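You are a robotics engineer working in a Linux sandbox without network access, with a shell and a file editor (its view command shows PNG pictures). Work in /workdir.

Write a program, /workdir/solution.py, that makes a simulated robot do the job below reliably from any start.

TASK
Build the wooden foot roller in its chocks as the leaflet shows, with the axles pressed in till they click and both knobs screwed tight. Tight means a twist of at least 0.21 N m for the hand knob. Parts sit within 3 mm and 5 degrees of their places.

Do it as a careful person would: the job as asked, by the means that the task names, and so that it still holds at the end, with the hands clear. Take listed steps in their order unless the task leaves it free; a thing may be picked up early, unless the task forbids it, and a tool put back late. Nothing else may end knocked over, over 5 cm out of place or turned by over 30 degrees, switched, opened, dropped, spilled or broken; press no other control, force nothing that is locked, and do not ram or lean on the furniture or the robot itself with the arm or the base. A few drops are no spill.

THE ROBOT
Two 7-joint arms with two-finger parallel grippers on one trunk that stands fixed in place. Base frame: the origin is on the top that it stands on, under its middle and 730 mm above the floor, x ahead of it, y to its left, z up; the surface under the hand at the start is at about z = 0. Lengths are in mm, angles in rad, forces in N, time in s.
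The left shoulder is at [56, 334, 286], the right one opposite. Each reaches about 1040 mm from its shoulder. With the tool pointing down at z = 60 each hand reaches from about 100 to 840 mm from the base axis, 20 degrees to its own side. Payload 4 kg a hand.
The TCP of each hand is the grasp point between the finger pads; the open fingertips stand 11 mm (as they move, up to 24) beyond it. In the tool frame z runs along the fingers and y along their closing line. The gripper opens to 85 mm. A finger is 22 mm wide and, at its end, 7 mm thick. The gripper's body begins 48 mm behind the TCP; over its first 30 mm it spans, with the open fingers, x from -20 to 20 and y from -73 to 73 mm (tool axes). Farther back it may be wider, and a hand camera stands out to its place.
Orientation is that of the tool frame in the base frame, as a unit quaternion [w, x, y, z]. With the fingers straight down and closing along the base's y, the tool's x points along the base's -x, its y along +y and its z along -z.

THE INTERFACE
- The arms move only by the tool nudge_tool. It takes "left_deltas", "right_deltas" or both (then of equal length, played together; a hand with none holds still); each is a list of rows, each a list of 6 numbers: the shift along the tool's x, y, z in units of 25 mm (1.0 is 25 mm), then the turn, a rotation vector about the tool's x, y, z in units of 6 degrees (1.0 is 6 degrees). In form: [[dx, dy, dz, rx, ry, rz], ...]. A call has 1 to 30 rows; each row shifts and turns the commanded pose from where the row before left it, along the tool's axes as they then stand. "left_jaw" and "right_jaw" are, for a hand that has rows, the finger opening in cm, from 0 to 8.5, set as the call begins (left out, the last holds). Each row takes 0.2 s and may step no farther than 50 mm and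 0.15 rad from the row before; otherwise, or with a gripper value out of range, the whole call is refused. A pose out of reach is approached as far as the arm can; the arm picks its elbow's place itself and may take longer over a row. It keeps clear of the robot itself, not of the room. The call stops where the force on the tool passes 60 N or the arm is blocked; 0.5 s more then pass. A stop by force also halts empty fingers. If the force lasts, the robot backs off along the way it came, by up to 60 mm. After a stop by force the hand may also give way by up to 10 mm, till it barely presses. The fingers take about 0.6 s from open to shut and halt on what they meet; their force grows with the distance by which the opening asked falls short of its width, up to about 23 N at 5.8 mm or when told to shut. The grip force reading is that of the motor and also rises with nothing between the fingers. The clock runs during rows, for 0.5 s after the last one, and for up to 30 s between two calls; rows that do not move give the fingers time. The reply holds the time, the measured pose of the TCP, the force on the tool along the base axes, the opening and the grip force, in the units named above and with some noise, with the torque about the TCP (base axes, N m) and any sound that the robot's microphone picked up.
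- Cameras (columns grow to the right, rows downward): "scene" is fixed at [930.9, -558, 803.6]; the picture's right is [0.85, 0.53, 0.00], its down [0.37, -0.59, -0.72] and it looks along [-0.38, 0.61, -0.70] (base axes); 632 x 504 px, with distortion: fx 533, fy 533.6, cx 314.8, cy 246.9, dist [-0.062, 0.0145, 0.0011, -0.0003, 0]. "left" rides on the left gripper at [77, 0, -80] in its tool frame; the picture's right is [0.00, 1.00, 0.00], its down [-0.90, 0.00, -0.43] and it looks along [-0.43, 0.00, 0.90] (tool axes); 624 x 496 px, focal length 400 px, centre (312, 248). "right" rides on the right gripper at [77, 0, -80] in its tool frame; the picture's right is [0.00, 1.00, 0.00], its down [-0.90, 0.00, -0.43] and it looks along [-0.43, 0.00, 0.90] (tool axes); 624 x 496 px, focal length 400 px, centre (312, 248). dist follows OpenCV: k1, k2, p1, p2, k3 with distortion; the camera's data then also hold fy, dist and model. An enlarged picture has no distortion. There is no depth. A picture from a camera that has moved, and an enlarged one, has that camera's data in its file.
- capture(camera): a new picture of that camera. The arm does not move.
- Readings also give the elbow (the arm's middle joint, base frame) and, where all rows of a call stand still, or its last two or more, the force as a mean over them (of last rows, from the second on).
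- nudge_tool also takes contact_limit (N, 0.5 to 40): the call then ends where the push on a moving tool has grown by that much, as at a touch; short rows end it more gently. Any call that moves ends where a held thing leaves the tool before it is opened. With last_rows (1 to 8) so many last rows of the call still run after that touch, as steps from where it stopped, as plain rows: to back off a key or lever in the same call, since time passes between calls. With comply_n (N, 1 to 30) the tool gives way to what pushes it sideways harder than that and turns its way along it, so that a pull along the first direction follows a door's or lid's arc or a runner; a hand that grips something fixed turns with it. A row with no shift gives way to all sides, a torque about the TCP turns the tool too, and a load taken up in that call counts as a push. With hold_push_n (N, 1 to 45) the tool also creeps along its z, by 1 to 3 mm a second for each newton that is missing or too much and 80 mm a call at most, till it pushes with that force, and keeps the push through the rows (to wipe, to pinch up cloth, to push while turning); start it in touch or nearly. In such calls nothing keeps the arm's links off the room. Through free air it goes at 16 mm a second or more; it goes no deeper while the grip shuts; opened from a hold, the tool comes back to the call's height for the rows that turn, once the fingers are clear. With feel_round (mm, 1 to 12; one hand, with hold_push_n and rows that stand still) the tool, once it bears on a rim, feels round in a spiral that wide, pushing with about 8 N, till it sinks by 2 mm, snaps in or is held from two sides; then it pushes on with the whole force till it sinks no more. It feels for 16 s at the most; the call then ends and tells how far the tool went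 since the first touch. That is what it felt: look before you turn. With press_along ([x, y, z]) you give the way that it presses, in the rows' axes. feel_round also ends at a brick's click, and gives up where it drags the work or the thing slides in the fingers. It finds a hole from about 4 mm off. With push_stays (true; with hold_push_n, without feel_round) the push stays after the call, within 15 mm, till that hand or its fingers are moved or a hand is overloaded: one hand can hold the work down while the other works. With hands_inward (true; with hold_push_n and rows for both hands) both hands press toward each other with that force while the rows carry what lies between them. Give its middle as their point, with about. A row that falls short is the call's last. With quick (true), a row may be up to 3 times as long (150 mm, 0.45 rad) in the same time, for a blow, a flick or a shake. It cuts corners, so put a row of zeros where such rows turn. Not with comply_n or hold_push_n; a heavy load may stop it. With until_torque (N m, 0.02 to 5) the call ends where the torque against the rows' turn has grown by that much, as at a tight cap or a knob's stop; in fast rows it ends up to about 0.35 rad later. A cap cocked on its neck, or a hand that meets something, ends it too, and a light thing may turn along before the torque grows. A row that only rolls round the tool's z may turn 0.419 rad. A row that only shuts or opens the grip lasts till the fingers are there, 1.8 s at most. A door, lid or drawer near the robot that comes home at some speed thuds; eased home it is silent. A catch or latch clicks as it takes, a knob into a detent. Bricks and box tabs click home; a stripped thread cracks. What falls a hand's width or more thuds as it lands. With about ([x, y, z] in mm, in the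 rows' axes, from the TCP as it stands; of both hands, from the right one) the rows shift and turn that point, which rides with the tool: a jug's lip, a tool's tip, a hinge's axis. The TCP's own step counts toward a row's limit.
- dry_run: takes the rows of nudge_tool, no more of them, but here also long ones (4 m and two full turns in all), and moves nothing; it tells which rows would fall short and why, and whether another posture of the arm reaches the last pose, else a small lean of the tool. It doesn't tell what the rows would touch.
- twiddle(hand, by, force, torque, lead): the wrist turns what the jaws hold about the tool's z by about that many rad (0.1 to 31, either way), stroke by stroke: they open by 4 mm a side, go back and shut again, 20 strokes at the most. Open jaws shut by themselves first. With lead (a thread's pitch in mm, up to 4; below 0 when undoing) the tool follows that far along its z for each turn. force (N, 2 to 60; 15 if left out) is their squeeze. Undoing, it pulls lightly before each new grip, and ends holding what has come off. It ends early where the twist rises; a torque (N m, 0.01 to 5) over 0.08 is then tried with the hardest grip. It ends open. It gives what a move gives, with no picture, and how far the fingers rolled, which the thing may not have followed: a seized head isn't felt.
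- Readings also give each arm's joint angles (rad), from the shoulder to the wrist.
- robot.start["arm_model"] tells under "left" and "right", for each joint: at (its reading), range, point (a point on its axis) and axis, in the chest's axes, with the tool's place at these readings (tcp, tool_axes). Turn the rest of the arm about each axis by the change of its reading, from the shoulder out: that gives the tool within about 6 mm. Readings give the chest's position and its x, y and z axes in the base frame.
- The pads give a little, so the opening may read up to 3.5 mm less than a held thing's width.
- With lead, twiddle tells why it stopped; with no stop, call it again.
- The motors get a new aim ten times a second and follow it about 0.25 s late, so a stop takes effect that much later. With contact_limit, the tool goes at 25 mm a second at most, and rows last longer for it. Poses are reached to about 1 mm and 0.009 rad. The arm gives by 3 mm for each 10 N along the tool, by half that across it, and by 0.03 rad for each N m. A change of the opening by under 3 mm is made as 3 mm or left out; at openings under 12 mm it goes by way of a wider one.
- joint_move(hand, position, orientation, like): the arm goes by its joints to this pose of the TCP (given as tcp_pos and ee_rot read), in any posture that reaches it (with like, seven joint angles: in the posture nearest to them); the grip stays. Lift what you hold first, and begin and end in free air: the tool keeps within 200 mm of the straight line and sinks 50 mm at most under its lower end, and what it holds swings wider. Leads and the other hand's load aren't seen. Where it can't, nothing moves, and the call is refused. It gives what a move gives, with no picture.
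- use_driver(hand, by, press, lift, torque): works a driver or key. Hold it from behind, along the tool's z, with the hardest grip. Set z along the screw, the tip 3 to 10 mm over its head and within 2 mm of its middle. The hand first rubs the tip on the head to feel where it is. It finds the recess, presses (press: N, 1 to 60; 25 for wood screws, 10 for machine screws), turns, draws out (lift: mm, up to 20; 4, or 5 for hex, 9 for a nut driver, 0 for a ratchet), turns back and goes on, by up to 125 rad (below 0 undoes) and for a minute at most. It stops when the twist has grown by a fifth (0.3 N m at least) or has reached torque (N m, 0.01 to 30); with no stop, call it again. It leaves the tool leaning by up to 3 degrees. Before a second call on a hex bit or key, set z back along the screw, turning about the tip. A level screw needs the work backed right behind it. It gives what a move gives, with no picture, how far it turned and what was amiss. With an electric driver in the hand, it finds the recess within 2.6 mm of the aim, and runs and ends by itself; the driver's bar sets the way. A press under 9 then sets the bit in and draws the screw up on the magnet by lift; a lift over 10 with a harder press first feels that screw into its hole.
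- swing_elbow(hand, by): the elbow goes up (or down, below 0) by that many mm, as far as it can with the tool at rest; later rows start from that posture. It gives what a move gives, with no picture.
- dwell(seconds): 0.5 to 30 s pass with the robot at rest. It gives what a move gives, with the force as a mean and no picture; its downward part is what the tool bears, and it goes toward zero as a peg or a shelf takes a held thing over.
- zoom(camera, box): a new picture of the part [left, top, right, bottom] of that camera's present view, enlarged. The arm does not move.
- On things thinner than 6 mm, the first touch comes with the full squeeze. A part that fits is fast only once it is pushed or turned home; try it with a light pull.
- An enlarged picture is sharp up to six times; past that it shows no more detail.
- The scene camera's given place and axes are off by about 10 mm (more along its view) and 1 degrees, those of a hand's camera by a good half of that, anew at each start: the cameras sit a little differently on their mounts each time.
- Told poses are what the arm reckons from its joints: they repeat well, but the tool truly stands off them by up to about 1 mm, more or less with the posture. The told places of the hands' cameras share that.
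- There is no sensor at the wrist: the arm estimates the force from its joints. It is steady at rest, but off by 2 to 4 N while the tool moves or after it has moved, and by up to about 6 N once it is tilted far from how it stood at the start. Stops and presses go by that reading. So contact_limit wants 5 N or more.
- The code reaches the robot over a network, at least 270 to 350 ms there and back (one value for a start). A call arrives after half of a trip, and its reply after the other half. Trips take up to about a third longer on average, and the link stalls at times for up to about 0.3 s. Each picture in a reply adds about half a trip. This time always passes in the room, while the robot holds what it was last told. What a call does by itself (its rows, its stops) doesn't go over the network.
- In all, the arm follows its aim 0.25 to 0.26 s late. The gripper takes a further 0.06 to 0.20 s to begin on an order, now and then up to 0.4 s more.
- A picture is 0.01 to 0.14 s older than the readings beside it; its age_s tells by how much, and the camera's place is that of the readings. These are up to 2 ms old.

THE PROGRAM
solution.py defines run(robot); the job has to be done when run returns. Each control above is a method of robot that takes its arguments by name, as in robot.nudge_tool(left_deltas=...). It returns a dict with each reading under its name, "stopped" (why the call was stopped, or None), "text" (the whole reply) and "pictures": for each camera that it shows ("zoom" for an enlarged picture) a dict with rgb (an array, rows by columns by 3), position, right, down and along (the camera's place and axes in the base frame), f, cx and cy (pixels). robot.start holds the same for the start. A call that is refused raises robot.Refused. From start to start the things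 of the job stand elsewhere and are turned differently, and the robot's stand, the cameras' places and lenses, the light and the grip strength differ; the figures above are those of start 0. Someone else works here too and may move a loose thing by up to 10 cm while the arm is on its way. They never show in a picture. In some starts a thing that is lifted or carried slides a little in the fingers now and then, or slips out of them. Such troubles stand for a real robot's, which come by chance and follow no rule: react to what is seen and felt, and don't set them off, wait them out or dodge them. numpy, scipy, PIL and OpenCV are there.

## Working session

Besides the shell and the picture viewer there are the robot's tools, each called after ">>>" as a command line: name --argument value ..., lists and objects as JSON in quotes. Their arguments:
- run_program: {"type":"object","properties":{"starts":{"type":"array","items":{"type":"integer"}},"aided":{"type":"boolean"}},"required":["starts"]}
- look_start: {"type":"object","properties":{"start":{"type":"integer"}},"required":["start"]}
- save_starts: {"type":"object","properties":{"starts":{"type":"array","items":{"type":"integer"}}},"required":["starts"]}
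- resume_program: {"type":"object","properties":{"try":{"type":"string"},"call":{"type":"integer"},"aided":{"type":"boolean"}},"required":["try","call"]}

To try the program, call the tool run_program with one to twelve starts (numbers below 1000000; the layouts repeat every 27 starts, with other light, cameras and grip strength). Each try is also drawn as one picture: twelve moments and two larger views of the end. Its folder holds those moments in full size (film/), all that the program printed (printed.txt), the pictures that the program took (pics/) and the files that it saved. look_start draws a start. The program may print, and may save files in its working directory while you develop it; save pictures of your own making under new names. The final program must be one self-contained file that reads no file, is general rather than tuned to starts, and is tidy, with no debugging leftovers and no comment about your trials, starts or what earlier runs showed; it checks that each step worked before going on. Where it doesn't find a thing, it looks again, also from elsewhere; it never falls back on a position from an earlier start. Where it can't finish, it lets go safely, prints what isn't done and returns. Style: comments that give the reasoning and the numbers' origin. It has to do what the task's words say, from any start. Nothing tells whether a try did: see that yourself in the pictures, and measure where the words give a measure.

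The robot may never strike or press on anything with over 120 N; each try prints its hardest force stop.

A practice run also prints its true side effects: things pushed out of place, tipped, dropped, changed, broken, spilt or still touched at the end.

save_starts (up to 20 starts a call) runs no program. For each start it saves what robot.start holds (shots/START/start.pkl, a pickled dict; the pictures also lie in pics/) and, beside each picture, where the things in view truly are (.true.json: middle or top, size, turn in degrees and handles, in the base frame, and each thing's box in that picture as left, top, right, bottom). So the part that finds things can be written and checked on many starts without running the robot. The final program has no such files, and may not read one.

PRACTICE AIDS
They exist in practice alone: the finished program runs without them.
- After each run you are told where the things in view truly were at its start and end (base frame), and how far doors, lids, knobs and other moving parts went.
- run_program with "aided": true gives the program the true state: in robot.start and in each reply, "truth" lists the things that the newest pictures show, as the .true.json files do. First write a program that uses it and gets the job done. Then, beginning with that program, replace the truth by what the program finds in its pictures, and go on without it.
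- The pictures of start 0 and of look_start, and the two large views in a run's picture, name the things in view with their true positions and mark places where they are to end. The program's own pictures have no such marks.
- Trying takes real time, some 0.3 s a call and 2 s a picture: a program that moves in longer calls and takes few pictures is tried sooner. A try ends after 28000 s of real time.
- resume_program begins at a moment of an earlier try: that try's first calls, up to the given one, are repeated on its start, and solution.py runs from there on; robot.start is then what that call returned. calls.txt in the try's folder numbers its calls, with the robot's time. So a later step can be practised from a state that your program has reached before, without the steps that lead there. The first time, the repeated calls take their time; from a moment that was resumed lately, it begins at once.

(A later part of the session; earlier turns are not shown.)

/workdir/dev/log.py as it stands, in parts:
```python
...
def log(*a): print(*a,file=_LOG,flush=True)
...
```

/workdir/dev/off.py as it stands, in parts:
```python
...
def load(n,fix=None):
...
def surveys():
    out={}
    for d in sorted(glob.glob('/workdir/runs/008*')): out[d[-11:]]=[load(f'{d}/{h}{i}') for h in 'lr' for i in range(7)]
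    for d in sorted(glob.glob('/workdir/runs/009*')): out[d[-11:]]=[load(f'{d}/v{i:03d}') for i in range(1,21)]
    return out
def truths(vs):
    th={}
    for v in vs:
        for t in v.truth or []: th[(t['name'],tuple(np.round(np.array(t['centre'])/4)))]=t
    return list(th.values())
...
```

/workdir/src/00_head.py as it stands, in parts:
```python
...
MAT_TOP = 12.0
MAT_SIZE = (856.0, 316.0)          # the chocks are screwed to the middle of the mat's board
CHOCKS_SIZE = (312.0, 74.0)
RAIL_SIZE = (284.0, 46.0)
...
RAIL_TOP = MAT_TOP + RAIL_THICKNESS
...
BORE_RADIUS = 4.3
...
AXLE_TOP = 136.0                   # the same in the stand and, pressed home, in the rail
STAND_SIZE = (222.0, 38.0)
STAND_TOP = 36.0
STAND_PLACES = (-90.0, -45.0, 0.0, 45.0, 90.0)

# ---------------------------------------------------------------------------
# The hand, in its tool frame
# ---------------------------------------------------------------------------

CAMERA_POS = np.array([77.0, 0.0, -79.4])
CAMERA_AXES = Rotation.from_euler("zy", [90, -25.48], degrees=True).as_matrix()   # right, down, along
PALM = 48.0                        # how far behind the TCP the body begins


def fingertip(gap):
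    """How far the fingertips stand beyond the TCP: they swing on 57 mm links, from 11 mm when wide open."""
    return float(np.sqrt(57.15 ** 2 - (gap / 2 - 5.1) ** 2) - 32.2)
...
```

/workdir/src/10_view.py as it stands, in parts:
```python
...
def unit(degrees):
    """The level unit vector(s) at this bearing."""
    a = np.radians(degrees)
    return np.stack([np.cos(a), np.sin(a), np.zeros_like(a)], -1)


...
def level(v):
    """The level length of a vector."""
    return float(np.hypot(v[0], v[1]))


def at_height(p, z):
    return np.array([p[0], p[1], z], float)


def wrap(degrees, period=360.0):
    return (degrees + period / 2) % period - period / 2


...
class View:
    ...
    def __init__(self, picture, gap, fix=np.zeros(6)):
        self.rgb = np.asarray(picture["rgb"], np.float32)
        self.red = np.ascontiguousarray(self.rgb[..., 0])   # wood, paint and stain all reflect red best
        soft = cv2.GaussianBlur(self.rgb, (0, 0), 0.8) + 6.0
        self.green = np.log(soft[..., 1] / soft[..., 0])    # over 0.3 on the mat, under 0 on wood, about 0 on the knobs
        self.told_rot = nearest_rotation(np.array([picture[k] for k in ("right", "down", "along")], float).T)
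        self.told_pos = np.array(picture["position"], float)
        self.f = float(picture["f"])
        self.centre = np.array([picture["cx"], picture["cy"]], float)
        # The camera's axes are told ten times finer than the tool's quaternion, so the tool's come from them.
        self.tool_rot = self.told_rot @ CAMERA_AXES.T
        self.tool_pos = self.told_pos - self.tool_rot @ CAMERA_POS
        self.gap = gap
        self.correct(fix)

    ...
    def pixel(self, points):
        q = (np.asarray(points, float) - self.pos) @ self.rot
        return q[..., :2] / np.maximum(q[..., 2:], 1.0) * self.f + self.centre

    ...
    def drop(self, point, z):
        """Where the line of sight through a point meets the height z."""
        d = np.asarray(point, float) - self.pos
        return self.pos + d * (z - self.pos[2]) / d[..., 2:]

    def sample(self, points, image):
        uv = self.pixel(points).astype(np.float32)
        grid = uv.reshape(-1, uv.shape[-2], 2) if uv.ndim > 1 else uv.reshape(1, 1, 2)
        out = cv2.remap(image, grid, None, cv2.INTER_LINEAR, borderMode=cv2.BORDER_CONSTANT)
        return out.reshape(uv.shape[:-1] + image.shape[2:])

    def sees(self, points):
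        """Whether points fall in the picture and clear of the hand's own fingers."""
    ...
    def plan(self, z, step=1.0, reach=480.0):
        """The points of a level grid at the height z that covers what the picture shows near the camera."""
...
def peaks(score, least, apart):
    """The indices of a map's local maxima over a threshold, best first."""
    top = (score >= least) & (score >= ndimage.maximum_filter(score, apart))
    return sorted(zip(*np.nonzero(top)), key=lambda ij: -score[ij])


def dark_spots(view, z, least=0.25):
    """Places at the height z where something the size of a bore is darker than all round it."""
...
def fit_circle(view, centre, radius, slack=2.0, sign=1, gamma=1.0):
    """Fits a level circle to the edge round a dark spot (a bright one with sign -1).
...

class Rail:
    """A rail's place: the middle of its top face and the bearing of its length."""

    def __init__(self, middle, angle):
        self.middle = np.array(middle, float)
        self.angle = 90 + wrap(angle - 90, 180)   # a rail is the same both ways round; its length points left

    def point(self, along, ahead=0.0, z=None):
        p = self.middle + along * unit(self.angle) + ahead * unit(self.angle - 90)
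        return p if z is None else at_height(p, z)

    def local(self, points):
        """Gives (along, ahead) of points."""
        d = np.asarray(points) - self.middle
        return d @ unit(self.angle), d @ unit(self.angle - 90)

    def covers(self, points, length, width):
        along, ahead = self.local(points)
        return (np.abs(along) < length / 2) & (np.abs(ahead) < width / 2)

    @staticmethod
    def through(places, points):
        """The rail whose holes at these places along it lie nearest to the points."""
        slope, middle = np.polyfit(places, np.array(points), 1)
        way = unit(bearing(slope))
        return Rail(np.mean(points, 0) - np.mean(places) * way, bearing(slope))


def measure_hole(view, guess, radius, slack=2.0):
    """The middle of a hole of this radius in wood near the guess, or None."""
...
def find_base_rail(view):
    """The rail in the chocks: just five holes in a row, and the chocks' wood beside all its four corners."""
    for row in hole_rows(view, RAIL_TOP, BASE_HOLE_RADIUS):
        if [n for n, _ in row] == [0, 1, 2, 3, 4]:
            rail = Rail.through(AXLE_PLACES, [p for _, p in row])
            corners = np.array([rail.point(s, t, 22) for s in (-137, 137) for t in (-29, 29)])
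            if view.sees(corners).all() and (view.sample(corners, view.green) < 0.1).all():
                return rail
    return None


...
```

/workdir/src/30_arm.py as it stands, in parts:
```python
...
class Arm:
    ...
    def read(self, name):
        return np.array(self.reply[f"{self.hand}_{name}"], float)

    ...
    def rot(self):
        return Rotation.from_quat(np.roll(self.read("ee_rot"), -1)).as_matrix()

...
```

View /workdir/tmp/a.png

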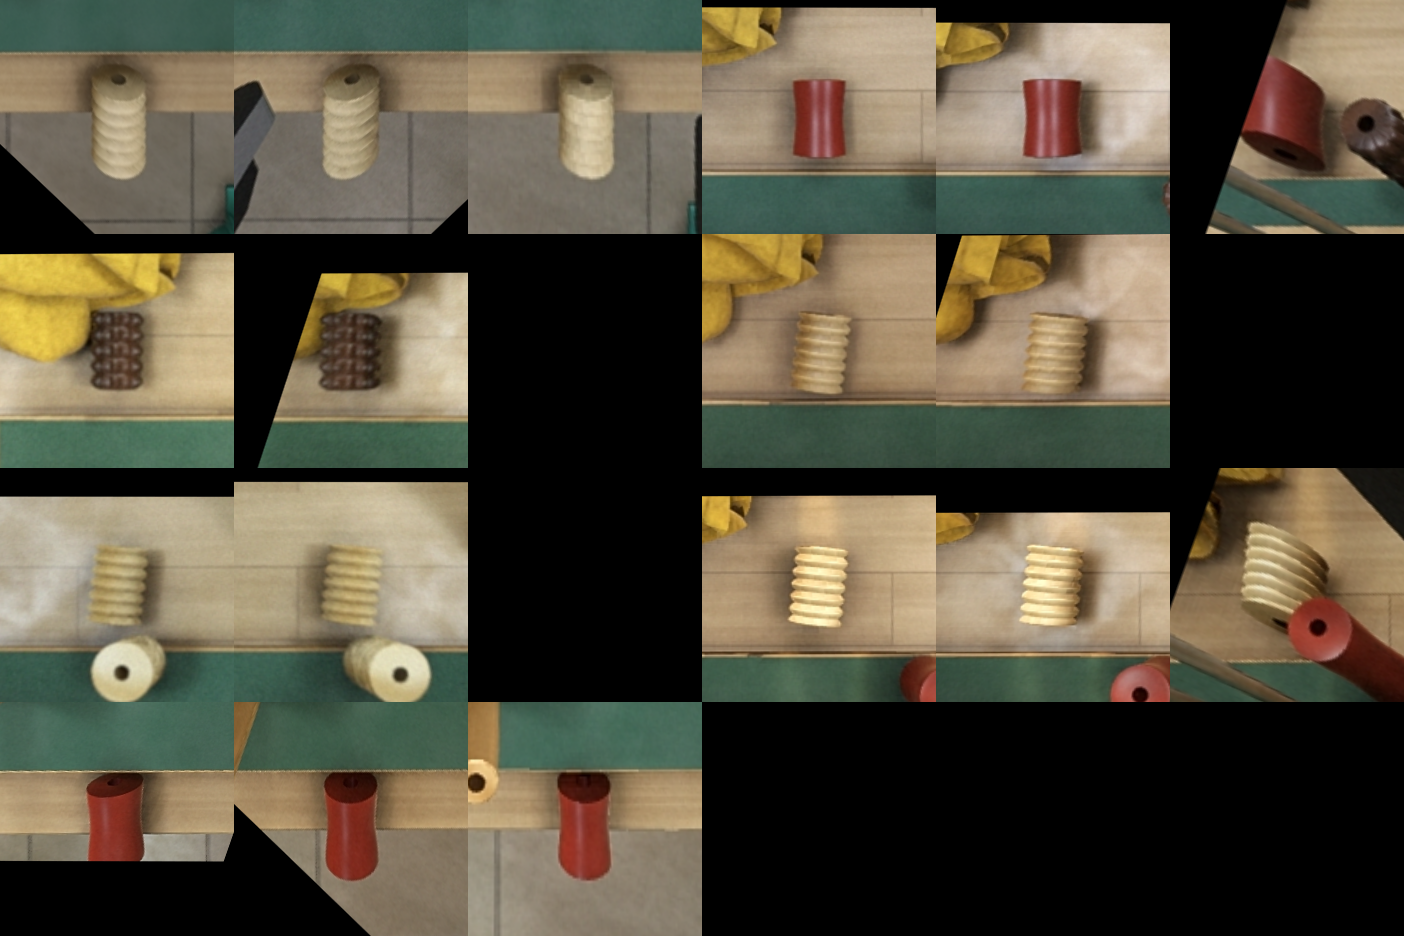

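```bash
cd /workdir; cat > tmp/k3.py <<'E'
import sys; sys.path.insert(0,'dev')
from off import *
from collections import defaultdict
S=defaultdict(list)
def rim(v,c,top):
    st=np.arange(6.5,21,.25); sp=unit(np.arange(0,360,10)); P=c+sp[:,None]*st[:,None]
    pr=np.log(v.sample(P,v.rgb)+8); g=np.linalg.norm(ndimage.gaussian_filter1d(pr,2.5,axis=1,order=1,mode='nearest'),axis=2)*4
    g=ndimage.maximum_filter1d(g,7,axis=1); m=np.percentile(g,45,axis=0); m[st<8.5]=0
    return st[m.argmax()],m.max()
for n,vs in surveys().items():
    T=truths(vs[:4] if n.startswith('008') else vs)
    for v in vs:
        g=v.plan(12,6.); on=v.rail.covers(g,840,300)&v.sees(g); gr=v.sample(g,v.green)[on]; G=v.sample(g,v.rgb)[on][gr>.2][:,1]; mg=np.median(G)
        S['mat'].append([np.percentile(gr[gr>.15],p) for p in(3,50,97)]+[mg]+list(np.percentile(G,[3,97])/mg))
        for sp in dark_spots(v,58.,0.2):
            c,r,sh=fit_circle(v,sp,4.3)
            lab='other'
            for t in T:
                if t['tilt']<10 and ('roller' in t['name'] or t['name']=='spacer') and level(v.drop(c,t['foot_top_z'][1])-t['centre'])<3.5: lab=t['name'][:7]
            if lab=='other' and (sh<.7 or not 3.2<r<5.8): continue
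            col=np.median(v.sample((c+unit(np.arange(0,360,15))[:,None]*np.array([7.,8.5])[:,None]).reshape(-1,3),v.rgb),0)+6
            core=v.sample(c+1.6*unit(np.arange(0,360,60)),v.red).mean()+6
            S[lab].append([r,sh,*rim(v,c,58),np.log(col[1]/col[0]),np.log(col[2]/col[1]),col[0]/mg,col[1]/mg,core/col[0]])
np.set_printoptions(linewidth=200,suppress=True,precision=2)
print('r share rim rimscore lnG/R lnB/G R/mat G/mat core')
for k,a in S.items():
    print(k,len(a))
    for p in(0,2,50,98,100): print('  ',p,np.percentile(a,p,axis=0))
E
python3 tmp/k3.py
```

```text
r share rim rimscore lnG/R lnB/G R/mat G/mat core
mat 144
   0 [ 0.2   0.29  0.34 79.01  0.47  1.07]
   2 [ 0.21  0.29  0.34 83.34  0.52  1.1 ]
   50 [  0.26   0.34   0.39 100.57   0.65   1.17]
   98 [  0.32   0.4    0.45 137.27   0.73   1.39]
   100 [  0.33   0.41   0.46 139.49   0.75   1.5 ]
studded 209
   0 [ 3.8   0.79 11.75  0.17 -0.4  -0.38  0.58  0.45  0.07]
   2 [ 3.86  0.98 12.54  0.21 -0.38 -0.32  0.74  0.58  0.08]
   50 [ 4.19  1.   13.75  0.37 -0.27 -0.2   1.    0.75  0.18]
   98 [ 4.37  1.   15.    0.66 -0.12 -0.03  1.38  1.12  0.34]
   100 [ 4.4   1.   15.5   0.77 -0.07 -0.    1.64  1.31  0.55]
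other 2578
   0 [ 3.25  0.71  6.5   0.   -0.99 -1.06  0.05  0.05  0.04]
   2 [ 3.27  0.71  8.5   0.01 -0.32 -0.82  0.4   0.39  0.08]
   50 [ 3.83  1.   10.    0.04 -0.19 -0.34  1.93  1.58  0.35]
   98 [ 5.31  1.   19.5   0.36  0.63 -0.04  2.51  2.26  0.94]
   100 [ 5.4   1.   20.    0.72  0.82  0.01  2.92  2.89 11.14]
ribbed  192
   0 [ 3.79  0.96 15.5   0.13 -0.18 -0.42  1.87  1.63  0.14]
   2 [ 3.84  1.   15.5   0.22 -0.16 -0.4   1.89  1.8   0.17]
   50 [ 4.15  1.   16.25  0.6  -0.09 -0.25  2.3   2.09  0.31]
   98 [ 4.37  1.   17.    0.95 -0.   -0.09  2.65  2.45  0.45]
   100 [ 4.41  1.   17.5   1.07  0.   -0.04  2.79  2.56  0.53]
waisted 97
   0 [ 3.6   0.56 15.25  0.22 -0.95 -0.3   1.35  0.55  0.11]
   2 [ 3.82  0.96 15.25  0.23 -0.92 -0.29  1.42  0.64  0.11]
   50 [ 4.15  1.   15.75  0.33 -0.8  -0.19  1.73  0.77  0.23]
   98 [ 4.38  1.   17.33  0.58 -0.51 -0.05  2.08  1.17  0.36]
   100 [ 5.13  1.   18.75  0.63 -0.39 -0.01  2.13  1.25  0.6 ]
spacer 143
   0 [ 4.13  1.   10.75  0.08 -0.25 -0.51  1.87  1.59  0.14]
   2 [ 4.3   1.   10.75  0.11 -0.24 -0.45  1.89  1.66  0.14]
   50 [ 4.92  1.   12.    0.24 -0.18 -0.39  2.18  1.84  0.31]
   98 [ 5.38  1.   13.25  0.64 -0.04 -0.19  2.57  2.12  0.41]
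   100 [ 5.4   1.   13.5   0.69 -0.01 -0.11  2.65  2.14  0.43]
```

```bash
cd /workdir; python3 - <<'E'
s=open('src/00_head.py').read()
s=s.replace('''STAND_PLACES = (-90.0, -45.0, 0.0, 45.0, 90.0)
''','''STAND_PLACES = (-90.0, -45.0, 0.0, 45.0, 90.0)

# The round parts, each with its radius and its length.
ROLLERS = ("ribbed", "studded", "waisted")
SIZES = {**{kind: (16.0, 46.0) for kind in ROLLERS}, "spacer": (10.0, 94.0), "knob": (16.0, 24.0), "axle": (4.0, 120.0)}
RIB_PITCH = 46.0 / 6

# The leaflet's steps 3 and 4: which roller goes on which axle.
LAYERS = (("ribbed", "studded", "waisted", "studded", "ribbed"),
          ("studded", "ribbed", "waisted", "ribbed", "studded"))

GREEN = 0.17   # log(green / red) is 0.2 to 0.45 on the mat, about 0 on the knobs and under 0 on all else
''')
open('src/00_head.py','w').write(s)
s=open('src/10_view.py').read()
s=s.replace("    # over 0.3 on the mat, under 0 on wood, about 0 on the knobs","")
s=s.replace('''        self.told_rot = nearest''','''        mat = soft[..., 1][self.green > GREEN]
        self.light = float(np.median(mat)) if mat.size > 2000 else 105.0   # the mat's green, as a yardstick for brightness
        self.told_rot = nearest''',1)
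s=s.replace("view.green) < 0.1).all()","view.green) < GREEN / 2).all()")
s=s.replace('''    def covers(self, points, length, width):
        along, ahead = self.local(points)
        return (np.abs(along) < length / 2) & (np.abs(ahead) < width / 2)
''','''    def covers(self, points, size, margin=0.0):
        along, ahead = self.local(points)
        return (np.abs(along) < size[0] / 2 + margin) & (np.abs(ahead) < size[1] / 2 + margin)

    def corners(self, size, low, high):
        return np.array([self.point(s * size[0] / 2, t * size[1] / 2, z) for s in (-1, 1) for t in (-1, 1) for z in (low, high)])
''')
s=s.replace("class Rail:\n    \"\"\"A rail's place:","class Rail:\n    \"\"\"The place of a rail or of the axles' stand:")
open('src/10_view.py','w').write(s)
E
cat > src/20_parts.py <<'E'


# ---------------------------------------------------------------------------
# The loose parts
# ---------------------------------------------------------------------------

class Part:
    """A round part: its kind, its middle and, if it lies on its side, the bearing of its axis."""

    def __init__(self, kind, middle, lying=None):
        self.kind, self.middle, self.lying = kind, np.array(middle, float), lying
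        self.radius, self.length = SIZES[kind]

    @property
    def axis(self):
        return np.array([0.0, 0.0, 1.0]) if self.lying is None else unit(self.lying)

    @property
    def top(self):
        return self.middle + [0, 0, self.length / 2 if self.lying is None else self.radius]

    def outline(self, grow=0.0):
        """Points round both its ends."""
        ring = (self.radius + grow) * unit(np.arange(0, 360, 15))
        if self.lying is not None:
            ring = ring[:, :1] * unit(self.lying + 90) + ring[:, 1:2] * [0, 0, 1]
        return np.concatenate([self.middle + ring + s * (self.length / 2 + grow) * self.axis for s in (-1, 1)])


def ground(base, point):
    """The height of what a part at this place rests on: the mat or the table."""
    return MAT_TOP if base.covers(point, MAT_SIZE, 5) else 0.0


def rim(view, bore):
    """The radius at which most spokes from a bore cross an edge, and how strong that edge is."""
    steps = np.arange(6.5, 21, 0.25)
    profile = np.log(view.sample(bore + unit(np.arange(0, 360, 10))[:, None] * steps[:, None], view.rgb) + 8)
    slope = 4 * np.linalg.norm(ndimage.gaussian_filter1d(profile, 2.5, axis=1, order=1, mode="nearest"), axis=2)
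    strength = np.percentile(ndimage.maximum_filter1d(slope, 7, axis=1), 45, axis=0) * (steps >= 8.5)
    return steps[strength.argmax()], strength.max()


def bores(view):
    """The tops of upright rollers and spacers, as (kind, a point on the line of sight).

    All are measured at the height of a roller's top, where a spacer's 10 mm rim looks like 11 to 13.
    A hole in a rail has no rim. The limits lie between the figures measured for each kind.
    """
    found = []
    for spot in dark_spots(view, MAT_TOP + SIZES["ribbed"][1], 0.3):
        bore, radius, share = fit_circle(view, spot, BORE_RADIUS)
        if share < 0.85 or not 3.5 < radius < 5.8 or not view.sees(bore + 9 * unit(np.arange(0, 360, 45))).all():
            continue
        red, green, blue = np.median(view.sample(bore + 7.8 * unit(np.arange(0, 360, 15)), view.rgb), 0) + 6
        edge, strength = rim(view, bore)
        if strength < 0.1 or not 10.4 < edge < 18.5 or green > 1.05 * red or blue < 0.5 * green:
            continue
        if np.log(red / green) + 0.5 * np.log(red / view.light) > 0.58 and red > 1.4 * green:
            kind = "waisted"
        elif green < 1.35 * view.light:
            kind = "studded"
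        else:
            kind = "ribbed" if edge > 14.5 else "spacer"
        found.append((kind, bore))
    return found


def painted(view, solids, grid):
    """Which points of a grid the picture shows covered by these convex things, each given by its corners."""
    mask = np.zeros(view.red.shape, np.uint8)
    for corners in solids:
        if ((corners - view.pos) @ view.rot[:, 2]).min() > 20:
            cv2.fillConvexPoly(mask, cv2.convexHull(np.clip(view.pixel(corners), -1e4, 1e4).astype(np.int32)), 255)
    return view.sample(grid, mask) > 127


def black_spots(view):
    """The knobs, as points at half their height: discs that are dark, and neither green nor brown."""
    grid = view.plan(MAT_TOP + SIZES["knob"][1] / 2, 2.0)
    colour, green = view.sample(grid, view.rgb) + 6, view.sample(grid, view.green)
    seen = view.sees(grid)
    black = seen & (green > -0.08) & (green < GREEN) & (colour[..., 1] < 1.5 * view.light)
    reach = ndimage.distance_transform_edt(ndimage.binary_closing(black)) * 2.0
    found = []
    for ij in peaks(cv2.GaussianBlur(reach, (0, 0), 2), 9.0, 13):
        round_it = grid[ij] + 30 * unit(np.arange(0, 360, 15))
        still_black = ndimage.map_coordinates(black, ((round_it - grid[0, 0])[:, :2] / 2).T, order=0)
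        if reach[ij] < 21 and still_black.mean() < 0.2 and view.sees(round_it).mean() > 0.7:
            found.append(("knob", grid[ij]))
    return found


def agreed_parts(sightings, base, tolerance):
    """Upright parts that two views or more show at the same place, from (view, kind, point on the line of sight).

    The point is a part's top, or a knob's middle; its height follows from whether it stands on the mat or beside it.
    """
    parts, sightings = [], list(sightings)
    while sightings:
        best = None
        for (view, kind, point), floor in itertools.product(sightings, (MAT_TOP, 0.0)):
            length = SIZES[kind][1]
            z = floor + (length / 2 if kind == "knob" else length)
            place = view.drop(point, z)
            if ground(base, place) != floor:
                continue
            near = [s for s in sightings if SIZES[s[1]] == SIZES[kind] and level(s[0].drop(s[2], z) - place) < tolerance]
            if best is None or len(near) > len(best[0]):
                best = near, z, floor + length / 2
        if best is None or len(best[0]) < 2:
            break
        near, z, half = best
        kinds = [kind for _, kind, _ in near]
        part = Part(max(kinds, key=kinds.count), at_height(np.median([v.drop(p, z) for v, _, p in near], 0), half))
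        sightings = [s for s in sightings if not any(s is used for used in near)]
        if not base.covers(part.middle, CHOCKS_SIZE, -6) and all(level(part.middle - p.middle) > 20 for p in parts):
            parts.append(part)
    return parts


def upright_parts(views, base):
    return (agreed_parts([(v, *found) for v in views for found in bores(v)], base, 3.5)
            + agreed_parts([(v, *found) for v in views for found in black_spots(v)], base, 7.0))


def fit_outline(views, corners, middle, reach=6.0):
    """Shifts and turns a convex thing on the mat, given by its corners, till its outline lies where the green ends.

    Gives the shift, the turn about `middle`, and the share of the outline in view that fits within 1 mm.
    """
    shift, turn, share = np.zeros(3), 0.0, 0.0
    top = corners[:, 2].max()
    for slack in (reach, reach, 3.0, 2.0, 1.5):
        placed = Rotation.from_euler("z", turn, degrees=True).apply(corners - middle) + middle + shift
        terms, misses, in_view = [], [], 0
        for view in views:
            hull = cv2.convexHull(view.drop(placed, top)[:, :2].astype(np.float32))[:, 0].astype(float)
            sides = np.roll(hull, -1, 0) - hull
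            run = np.r_[0, np.cumsum(np.linalg.norm(sides, axis=1))]
            at = np.arange(0.5, run[-1], 1.5)
            side = np.searchsorted(run, at) - 1
            way = sides[side] / np.diff(run)[side, None]
            points = np.c_[hull[side] + way * (at - run[side])[:, None], np.full(len(at), top)]
            outward = np.c_[way[:, 1], -way[:, 0], np.zeros(len(at))]
            steps = np.arange(-slack - 2, slack + 2.01, 0.1)
            line = points[:, None] + outward[:, None] * steps[:, None]
            profile, seen = view.sample(line, view.green), view.sees(line[:, [0, -1]]).all(1)
            slope = ndimage.gaussian_filter1d(np.clip(profile, -0.1, 0.3), 6, axis=1, order=1, mode="nearest")
            good = seen & (profile[:, 0] < GREEN) & (profile[:, -1] > GREEN)
            lever = np.cross(points - middle - shift, outward)[:, 2]
            terms.append(np.c_[outward[:, :2], np.radians(lever)][good])
            misses.append(steps[slope.argmax(1)][good])
            in_view += seen.sum()
        terms, misses = np.concatenate(terms), np.concatenate(misses)
        if len(misses) < 12:
            return shift, turn, 0.0
        # The fourth unknown lets the whole outline swell, as blur makes it; the last rows keep unseen ways at rest.
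        terms = np.r_[np.c_[terms, np.ones(len(terms))], np.diag([0.3, 0.3, 0.3, 2.0])]
        misses, weight = np.r_[misses, np.zeros(4)], np.ones(len(terms))
        for _ in range(10):
            fit = np.linalg.lstsq(terms * weight[:, None], misses * weight, rcond=None)[0]
            weight[:-4] = 1 / np.sqrt(1 + ((misses - terms @ fit)[:-4] / 0.5) ** 2)
        shift[:2] += fit[:2]
        turn += fit[2]
        share = np.sum(np.abs(misses - terms @ fit)[:-4] < 1.0) / in_view
    return shift, turn, float(share)


def bar_kernel(length, width, angle, step):
    """A level rectangle as weights that sum to one, on a grid of this step."""
    half = int(np.hypot(length, width) / 2 / step) + 1
    x, y = np.mgrid[-half:half + 1, -half:half + 1] * step
    along, across = x * unit(angle)[0] + y * unit(angle)[1], y * unit(angle)[0] - x * unit(angle)[1]
    weights = np.clip((length / 2 - np.abs(along)) / step + 0.5, 0, 1) * np.clip((width / 2 - np.abs(across)) / step + 0.5, 0, 1)
    return (weights / weights.sum()).astype(np.float32), along


def bar_mean(image, length, width, angle, step):
    return cv2.filter2D(image.astype(np.float32), -1, bar_kernel(length, width, angle, step)[0], borderType=cv2.BORDER_CONSTANT)


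def mat_grid(base, z, step, margin=0.0):
    """A level grid over the mat, square to the base frame."""
    corners = base.corners(MAT_SIZE, z, z)
    x, y = np.meshgrid(*(np.arange(a - margin, b + margin, step) for a, b in zip(corners.min(0)[:2], corners.max(0)[:2])),
                       indexing="ij")
    return np.dstack([x, y, np.full_like(x, z)])


def wood_map(views, grid):
    """The share of the views that show bright wood at each point of a grid."""
    seen = np.array([v.sees(grid) for v in views])
    wood = np.array([(v.sample(grid, v.green) < GREEN / 2) & (v.sample(grid, v.red) > 1.1 * v.light) for v in views])
    return (wood & seen).sum(0) / np.maximum(seen.sum(0), 1)


def find_bar(views, base, size, top, others):
    """The wooden bar of this size on the mat, away from the chocks and from other bars (each a place and a size)."""
    step = 3.0
    grid = mat_grid(base, top, step)
    wood = wood_map(views, grid) * base.covers(grid, MAT_SIZE, -3)
    for place, extent in [(base, CHOCKS_SIZE)] + others:
        wood[place.covers(grid, extent)] = 0
    best = 0.0, None
    for angle in np.arange(0, 180, 3.0):
        inside, wider = (bar_mean(wood, size[0] + extra, size[1] + extra, angle, step) for extra in (0, 30))
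        score = inside - 0.5 * (wider * (size[0] + 30) * (size[1] + 30) / (size[0] * size[1]) - inside)
        ij = np.unravel_index(score.argmax(), score.shape)
        if score[ij] > best[0]:
            best = score[ij], Rail(grid[ij], angle)
    return refine_bar(views, best[1], size) if best[0] > 0.6 else None


def refine_bar(views, bar, size):
    """The bar's place from its outline, or None if it isn't where it was thought to be."""
    shift, turn, share = fit_outline(views, bar.corners(size, MAT_TOP, bar.middle[2]), bar.middle)
    return Rail(bar.middle + shift, bar.angle + turn) if share > 0.45 else None
E
cat > tmp/k4.py <<'E'
import sys; sys.path.insert(0,'dev')
from off import *
for n,vs in surveys().items():
    T=truths(vs[:4] if n.startswith('008') else vs); base=vs[-1].rail; t0=time.time()
    P=upright_parts(vs,base); t1=time.time(); s=''
    for t in T:
        if t['tilt']<10 and ('roller' in t['name'] or t['name']=='spacer'):
            m=[p for p in P if level(p.middle-t['centre'])<4]
            if not m or m[0].kind not in t['name']: s+=f" MISS {t['name']} {t['centre']} {[p.kind for p in m]}"
            P=[p for p in P if p not in m]
    st=find_bar(vs,base,STAND_SIZE,STAND_TOP,[]); t2=time.time()
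    tr=find_bar(vs,base,RAIL_SIZE,RAIL_TOP,[(st,STAND_SIZE)] if st else [])
    ttr=[t for t in T if 'holes' in t['name']][0]
    print(n,f'{t1-t0:.1f}s {t2-t1:.1f}s',s,[(p.kind,p.middle.round().tolist()) for p in P],'stand',st and ((st.middle-base.middle)[:2].round(1),round(st.angle,2)),'top',tr and ((tr.middle-ttr['centre'])[:2].round(1),round(wrap(tr.angle-ttr['yaw'],180),1)))
E
python3 tmp/k4.py
```

```text
008_start27 1.4s 0.4s  [('knob', [505.0, 354.0, 24.0]), ('knob', [587.0, 314.0, 24.0])] stand (array([ -94.6, -300.7]), np.float64(90.07)) top (array([ 0.7, -0.3]), np.float64(-0.1))
008_start30 1.4s 0.5s  [('knob', [476.0, 122.0, 24.0]), ('knob', [454.0, 247.0, 24.0])] stand (array([ -94.5, -300.8]), np.float64(90.14)) top (array([-0.1, -0.5]), np.float64(0.5))
008_start32 1.6s 0.5s  [('knob', [419.0, 133.0, 24.0]), ('knob', [397.0, 292.0, 24.0])] stand (array([ -94.4, -300.8]), np.float64(90.22)) top (array([0.9, 0. ]), np.float64(-0.0))
008_start33 1.5s 0.4s  [('knob', [558.0, 234.0, 24.0]), ('knob', [447.0, 286.0, 24.0])] stand (array([ -94.8, -300.4]), np.float64(90.11)) top (array([-0. ,  0.9]), np.float64(-0.1))
008_start34 1.5s 0.4s  [('knob', [626.0, 284.0, 24.0]), ('knob', [496.0, 295.0, 24.0])] stand (array([ -94.8, -300.7]), np.float64(90.14)) top (array([ 0.4, -0.1]), np.float64(-0.2))
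008_start47 1.6s 0.5s  [('knob', [453.0, 348.0, 24.0]), ('knob', [495.0, 396.0, 24.0])] stand None top (array([ 0.8, -0.8]), np.float64(-0.4))
009_start28 2.3s 0.6s  [('knob', [491.0, 138.0, 24.0]), ('knob', [491.0, 308.0, 24.0])] stand (array([-108. ,  -25.5]), np.float64(89.94)) top None
009_start29 2.2s 0.5s  [('knob', [496.0, 250.0, 24.0]), ('knob', [442.0, 285.0, 24.0])] stand (array([-108.5,   26.2]), np.float64(90.12)) top None
009_start40 2.1s 0.5s  [('knob', [453.0, 352.0, 24.0]), ('knob', [589.0, 376.0, 24.0])] stand None top (array([ 0.1, -0.2]), np.float64(-0.1))
```

```bash
cd /workdir; cat > tmp/k5.py <<'E'
import sys; sys.path.insert(0,'dev')
from off import *
np.set_printoptions(suppress=True,precision=2,linewidth=200)
S=surveys()
for size in[(220,36),(220,38),(220,40)]:
    print(size)
    out=[]
    for n,vs in S.items():
        base=vs[-1].rail; tr=find_bar(vs,base,RAIL_SIZE,RAIL_TOP,[]); st=Rail(base.point(-300,-95,36),base.angle)
        sh,tu,share=fit_outline([v for v in vs if v.d['hand']=='right'],st.corners(size,12,36),st.middle); s=f'{n} {bool(tr)} {sh[:2]} {tu:.2f} {share:.2f}'
        if n.startswith('009'):
            for k in(21,25,28,30,32):
                v=load(f'runs/{n}/v{k:03d}'); ry=round(base.middle[1]/25)*25; st=Rail([438,ry-300,36],90)
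                sh,tu,share=fit_outline([v],st.corners(size,12,36),st.middle); p=st.point(90-45*[21,25,28,30,32].index(k)); q=Rail(st.middle+sh,90+tu).point(90-45*[21,25,28,30,32].index(k))
                s+=f' | {(q-p)[:2]} {share:.2f}'
                if size[1]==38:
                    hs=[(pl,measure_hole(v,st.point(pl),4.4)) for pl in STAND_PLACES]; s+=' H'+''.join(str((h-st.point(pl))[:2]) for pl,h in hs[3:4] if h is not None)
        print(s)
E
python3 tmp/k5.py
```

```text
(220, 36)
008_start27 True [ 0.21 -0.77] 0.09 0.77
008_start30 True [ 0.17 -0.49] 0.09 0.76
008_start32 True [ 0.25 -0.6 ] 0.15 0.85
008_start33 True [ 0.34 -0.57] 0.15 0.69
008_start34 True [ 0.09 -0.61] 0.13 0.68
008_start47 True [ 0.36 -0.46] 0.15 0.74
009_start28 True [-0.51 -0.28] -0.01 0.52 | [ 0.29 -1.24] 0.88 | [ 0.2  -0.66] 0.88 | [ 0.09 -0.56] 0.91 | [ 0.03 -2.18] 0.85 | [ 0.17 -1.37] 0.96
009_start29 True [-0.35 -0.25] 0.04 0.72 | [ 0.66 -0.23] 0.85 | [ 0.38 -0.34] 0.85 | [0.4 0. ] 0.92 | [0.32 0.61] 0.86 | [ 0.67 -0.86] 0.97
009_start40 True [-1.59 -0.49] -0.19 0.67 | [ 0.38 -0.58] 0.89 | [ 0.67 -0.31] 0.88 | [0.6  0.05] 0.91 | [0.82 0.49] 0.88 | [ 0.45 -0.65] 0.97
(220, 38)
008_start27 True [ 0.21 -0.11] 0.08 0.75
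008_start30 True [0.14 0.33] 0.07 0.73
008_start32 True [0.22 0.55] 0.14 0.81
008_start33 True [0.28 0.42] 0.11 0.65
008_start34 True [ 0.1  -0.07] 0.11 0.66
008_start47 True [0.34 0.28] 0.13 0.69
009_start28 True [-0.46  0.75] 0.00 0.51 | [ 0.25 -0.23] 0.87 H | [0.16 0.35] 0.88 H | [0.05 0.36] 0.91 H[-0.06 -0.85] | [-0.   -1.43] 0.85 H[ 0.03 -0.13] | [ 0.14 -2.26] 0.95 H
009_start29 True [-0.33  0.79] 0.06 0.69 | [0.62 0.77] 0.85 H | [0.34 0.62] 0.86 H | [0.36 0.92] 0.92 H[ 0.45 -0.32] | [ 0.28 -0.49] 0.86 H[0.48 0.06] | [ 0.62 -1.74] 0.97 H
009_start40 True [-1.56  0.29] -0.18 0.66 | [0.33 0.4 ] 0.89 H | [0.62 0.67] 0.88 H | [0.56 0.97] 0.91 H[ 0.42 -0.26] | [ 0.78 -0.45] 0.87 H[0.57 0.19] | [ 0.41 -1.56] 0.97 H
(220, 40)
008_start27 True [0.17 0.99] 0.07 0.74
008_start30 True [0.12 1.51] 0.07 0.70
008_start32 True [0.19 1.66] 0.13 0.78
008_start33 True [0.25 1.58] 0.09 0.62
008_start34 True [0.07 1.07] 0.09 0.67
008_start47 True [0.3  1.38] 0.11 0.67
009_start28 True [-0.49  1.63] 0.04 0.50 | [0.21 0.78] 0.82 | [0.11 1.34] 0.86 | [0.   1.26] 0.90 | [-0.05 -1.07] 0.85 | [ 0.11 -3.18] 0.96
009_start29 True [-0.3   1.82] 0.08 0.68 | [0.58 1.79] 0.82 | [0.3  1.63] 0.86 | [0.31 1.87] 0.92 | [0.23 0.58] 0.85 | [ 0.58 -2.68] 0.96
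009_start40 True [-1.52  1.34] -0.18 0.64 | [0.27 1.39] 0.86 | [0.58 1.67] 0.88 | [0.51 1.92] 0.90 | [ 0.74 -1.19] 0.86 | [ 0.37 -2.49] 0.95
```

```bash
cd /workdir; sed -i 's/STAND_SIZE = (222.0, 38.0)/STAND_SIZE = (220.0, 37.0)/' src/00_head.py; cat >> src/20_parts.py <<'E'


def likeness(view, grid, kind):
    """Which points of a grid have this kind's colour. Wooden parts have the table's colour, too."""
    red, green, blue = np.moveaxis(cv2.GaussianBlur(view.sample(grid, view.rgb), (0, 0), 0.8) + 6, -1, 0)
    if kind == "waisted":
        return (red > 1.6 * green) & (blue > 0.6 * green)
    if kind == "studded":
        return (red > 1.03 * green) & (red < 1.75 * green) & (blue > 0.62 * green) & (red < 1.05 * view.light)
    return (red > 0.95 * green) & (red < 1.5 * green) & (blue > 0.5 * green) & (red > 0.9 * view.light)


def ribs(shade, angle, step):
    """How strongly both halves of a lying ribbed roller would show stripes of its pitch; 1 is a typical roller."""
    window, along = bar_kernel(3 * RIB_PITCH, 20, angle, step)
    waves = [window * wave(2 * np.pi * along / RIB_PITCH) for wave in (np.cos, np.sin)]
    strength = np.hypot(*(cv2.filter2D(shade, -1, (w - window * w.sum()).astype(np.float32)) for w in waves))
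    halves = [ndimage.shift(strength, s * 1.5 * RIB_PITCH / step * unit(angle)[:2], order=1) for s in (-1, 1)]
    return np.sqrt(np.minimum(*halves) * (halves[0] + halves[1]) / 2) / 0.04


def lying_spots(view, base, kind, solids, near=None):
    """Parts of this kind that lie on their side, as (score, part), leaving out what known things cover.

    Without `near` the whole picture is searched coarsely, else 60 mm round that point finely.
    """
    radius, length = SIZES[kind]
    step, turn = (1.5, 10) if near is None else (1.0, 3)
    grid = view.plan(MAT_TOP / 2 + radius, step, 300)
    if near is not None:
        x, y = np.mgrid[-90:91, -90:91] * step
        grid = np.dstack([x, y, 0 * x]) + view.drop(near, MAT_TOP / 2 + radius)
    free = view.sees(grid) & ~painted(view, solids, grid)
    like = likeness(view, grid, kind) & free
    shade = np.log(view.sample(grid, view.red) + 8)
    best, angles = np.zeros(like.shape), np.zeros(like.shape)
    area, wider = 2 * radius * length, (2 * radius + 14) * (length + 14)
    for angle in np.arange(0, 180, turn):
        inside = bar_mean(like, length, 2 * radius, angle, step)
        round_it = (bar_mean(like | ~view.sees(grid), length + 14, 2 * radius + 14, angle, step) * wider - inside * area) / (wider - area)
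        score = inside - round_it
        if kind == "ribbed":
            score = np.maximum(score, np.tanh(ribs(shade, angle, step)) * (inside > 0.8))
        angles[score > best] = angle
        best = np.maximum(best, score)
    found = []
    for ij in peaks(best, 0.5, int(30 / step)):
        middle = view.drop(grid[ij], ground(base, grid[ij]) + radius)
        if near is None or level(middle - near) < 60:
            found.append((float(best[ij]), Part(kind, middle, float(angles[ij]))))
    return found
E
cat > tmp/k6.py <<'E'
import sys; sys.path.insert(0,'dev')
from off import *
np.set_printoptions(suppress=True,precision=1,linewidth=200)
for n,vs in surveys().items():
    if n.startswith('009'): vs=vs[6:10]+vs[16:20]
    else: vs=vs[:4]+vs[7:11]
    T=truths(vs); base=vs[-1].rail; P=upright_parts(vs,base); tr=find_bar(vs,base,RAIL_SIZE,RAIL_TOP,[]); st=find_bar(vs,base,STAND_SIZE,STAND_TOP,[(tr,RAIL_SIZE)])
    solids=[p.outline(2) for p in P]+[base.corners(CHOCKS_SIZE,12,28),tr.corners(RAIL_SIZE,12,28)]+([st.corners(STAND_SIZE,12,36)] if st else [])
    print(n,bool(st),[(t['name'][:4],t['centre'][:2],t['yaw']) for t in T if t['tilt']>45]); t0=time.time()
    for kind in ROLLERS+('spacer',):
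        f=[(i,s,p) for i,v in enumerate(vs) for s,p in lying_spots(v,base,kind,solids)]
        if f: print('   ',kind,' '.join(f'{i}:{s:.2f}({p.middle[0]:.0f},{p.middle[1]:.0f},{p.lying:.0f})' for i,s,p in sorted(f,key=lambda f:-f[1])[:7]),len(f))
print(time.time()-t0)
E
python3 tmp/k6.py
```

```text
008_start27 True [('ribb', [728.0, 7.0], 90.0), ('wais', [340.0, -270.0], 90.0)]
    ribbed 0:0.98(292,202,170) 0:0.96(313,196,170) 3:0.95(313,213,10) 0:0.94(356,80,10) 7:0.94(305,60,170) 5:0.93(420,-526,80) 5:0.93(442,-533,80) 102
    waisted 7:0.81(340,-269,0) 4:0.78(341,-270,0) 2
    spacer 0:0.51(577,462,0) 0:0.51(577,651,0) 1:0.51(708,651,0) 4:0.51(576,-413,0) 4:0.51(614,-451,90) 6:0.51(703,-335,90) 4:0.51(576,-593,0) 8
008_start30 True [('stud', [333.0, -430.0], -91.0)]
    ribbed 3:0.99(298,41,0) 0:0.99(291,173,0) 3:0.97(300,-57,0) 3:0.96(300,190,10) 0:0.96(312,63,0) 3:0.96(295,-131,0) 0:0.95(355,-28,10) 121
    studded 4:0.81(331,-427,0) 7:0.67(333,-420,0) 2
    spacer 7:0.54(366,-397,90) 7:0.54(366,-424,90) 7:0.54(366,-423,90) 7:0.54(366,-421,90) 7:0.54(366,-420,90) 7:0.54(366,-418,90) 7:0.54(366,-417,90) 41
008_start32 True [('ribb', [293.0, -394.0], 83.0)]
    ribbed 7:0.99(238,-177,0) 7:0.98(241,-119,0) 0:0.97(251,48,170) 7:0.97(238,56,0) 0:0.95(306,-26,10) 0:0.94(250,163,0) 3:0.94(258,-1,0) 118
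    spacer 6:0.52(652,50,90) 5:0.52(651,-268,90) 6:0.52(687,-293,90) 0:0.51(526,363,0) 0:0.51(526,555,0) 1:0.51(657,555,0) 2:0.51(653,296,90) 18
008_start33 True [('ribb', [335.0, -276.0], -96.0)]
    ribbed 3:1.00(298,15,0) 3:0.99(299,-145,0) 3:0.99(296,-69,0) 3:0.99(295,136,0) 3:0.98(298,73,0) 0:0.97(287,222,10) 0:0.97(294,114,160) 125
    spacer 2:0.52(735,-226,90) 0:0.51(568,364,0) 0:0.51(568,548,0) 0:0.51(606,402,90) 0:0.51(606,510,90) 1:0.51(698,548,0) 1:0.51(736,-6,90) 12
008_start34 True [('ribb', [332.0, -352.0], -96.0)]
    ribbed 3:1.00(302,-53,0) 0:1.00(290,108,0) 0:1.00(292,66,170) 3:0.99(300,-14,0) 3:0.99(300,-75,0) 0:0.99(290,46,0) 3:0.99(300,-152,0) 128
    spacer 0:0.51(570,550,0) 1:0.51(700,550,0) 2:0.51(702,292,90) 4:0.51(576,-698,0) 5:0.51(706,-698,0) 0:0.51(570,361,0) 4:0.51(576,-513,0) 7
008_start47 True [('wais', [719.0, -35.0], -89.0)]
    ribbed 7:0.99(295,58,0) 7:0.98(312,169,20) 0:0.96(314,135,170) 7:0.95(355,200,170) 3:0.95(311,150,150) 3:0.95(301,102,0) 7:0.94(294,-6,70) 114
    waisted 6:0.77(720,-37,0) 6:0.77(720,-35,0) 5:0.69(724,-36,10) 3
    spacer 5:0.55(702,-105,90) 6:0.52(735,176,90) 6:0.52(735,-98,90) 0:0.51(581,462,0) 0:0.51(581,656,0) 1:0.51(711,656,0) 4:0.51(567,-597,0) 14
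009_start28 True []
    ribbed 1:0.99(259,103,30) 0:0.99(254,117,40) 4:0.97(258,-91,160) 0:0.97(272,-102,60) 2:0.97(298,132,10) 2:0.97(277,193,10) 0:0.96(262,32,70) 180
    studded 0:0.64(313,-114,90) 0:0.64(315,-114,90) 0:0.64(316,-114,90) 3
    spacer 0:0.51(365,100,90) 0:0.51(794,138,0) 0:0.51(832,100,90) 1:0.51(364,249,90) 1:0.51(793,287,0) 1:0.51(831,249,90) 2:0.51(240,401,90) 21
009_start29 True []
    ribbed 0:0.98(269,208,40) 5:0.98(296,-41,170) 4:0.98(274,53,100) 1:0.98(301,74,0) 4:0.98(303,131,0) 1:0.98(260,171,70) 0:0.97(259,75,50) 194
    spacer 0:0.51(237,210,90) 0:0.51(829,210,90) 1:0.51(237,360,90) 1:0.51(828,360,90) 2:0.51(237,510,90) 2:0.51(829,510,90) 3:0.51(238,660,90) 14
009_start40 True []
    ribbed 0:0.99(253,178,40) 4:0.98(257,20,110) 0:0.98(252,63,20) 5:0.97(285,-53,170) 4:0.97(286,118,10) 5:0.97(256,-137,160) 4:0.97(254,-68,110) 157
    spacer 0:0.55(234,203,90) 4:0.53(237,-148,90) 0:0.51(702,203,90) 0:0.51(825,203,90) 1:0.51(235,353,90) 1:0.51(703,353,90) 1:0.51(826,353,90) 15
5.990881443023682
```

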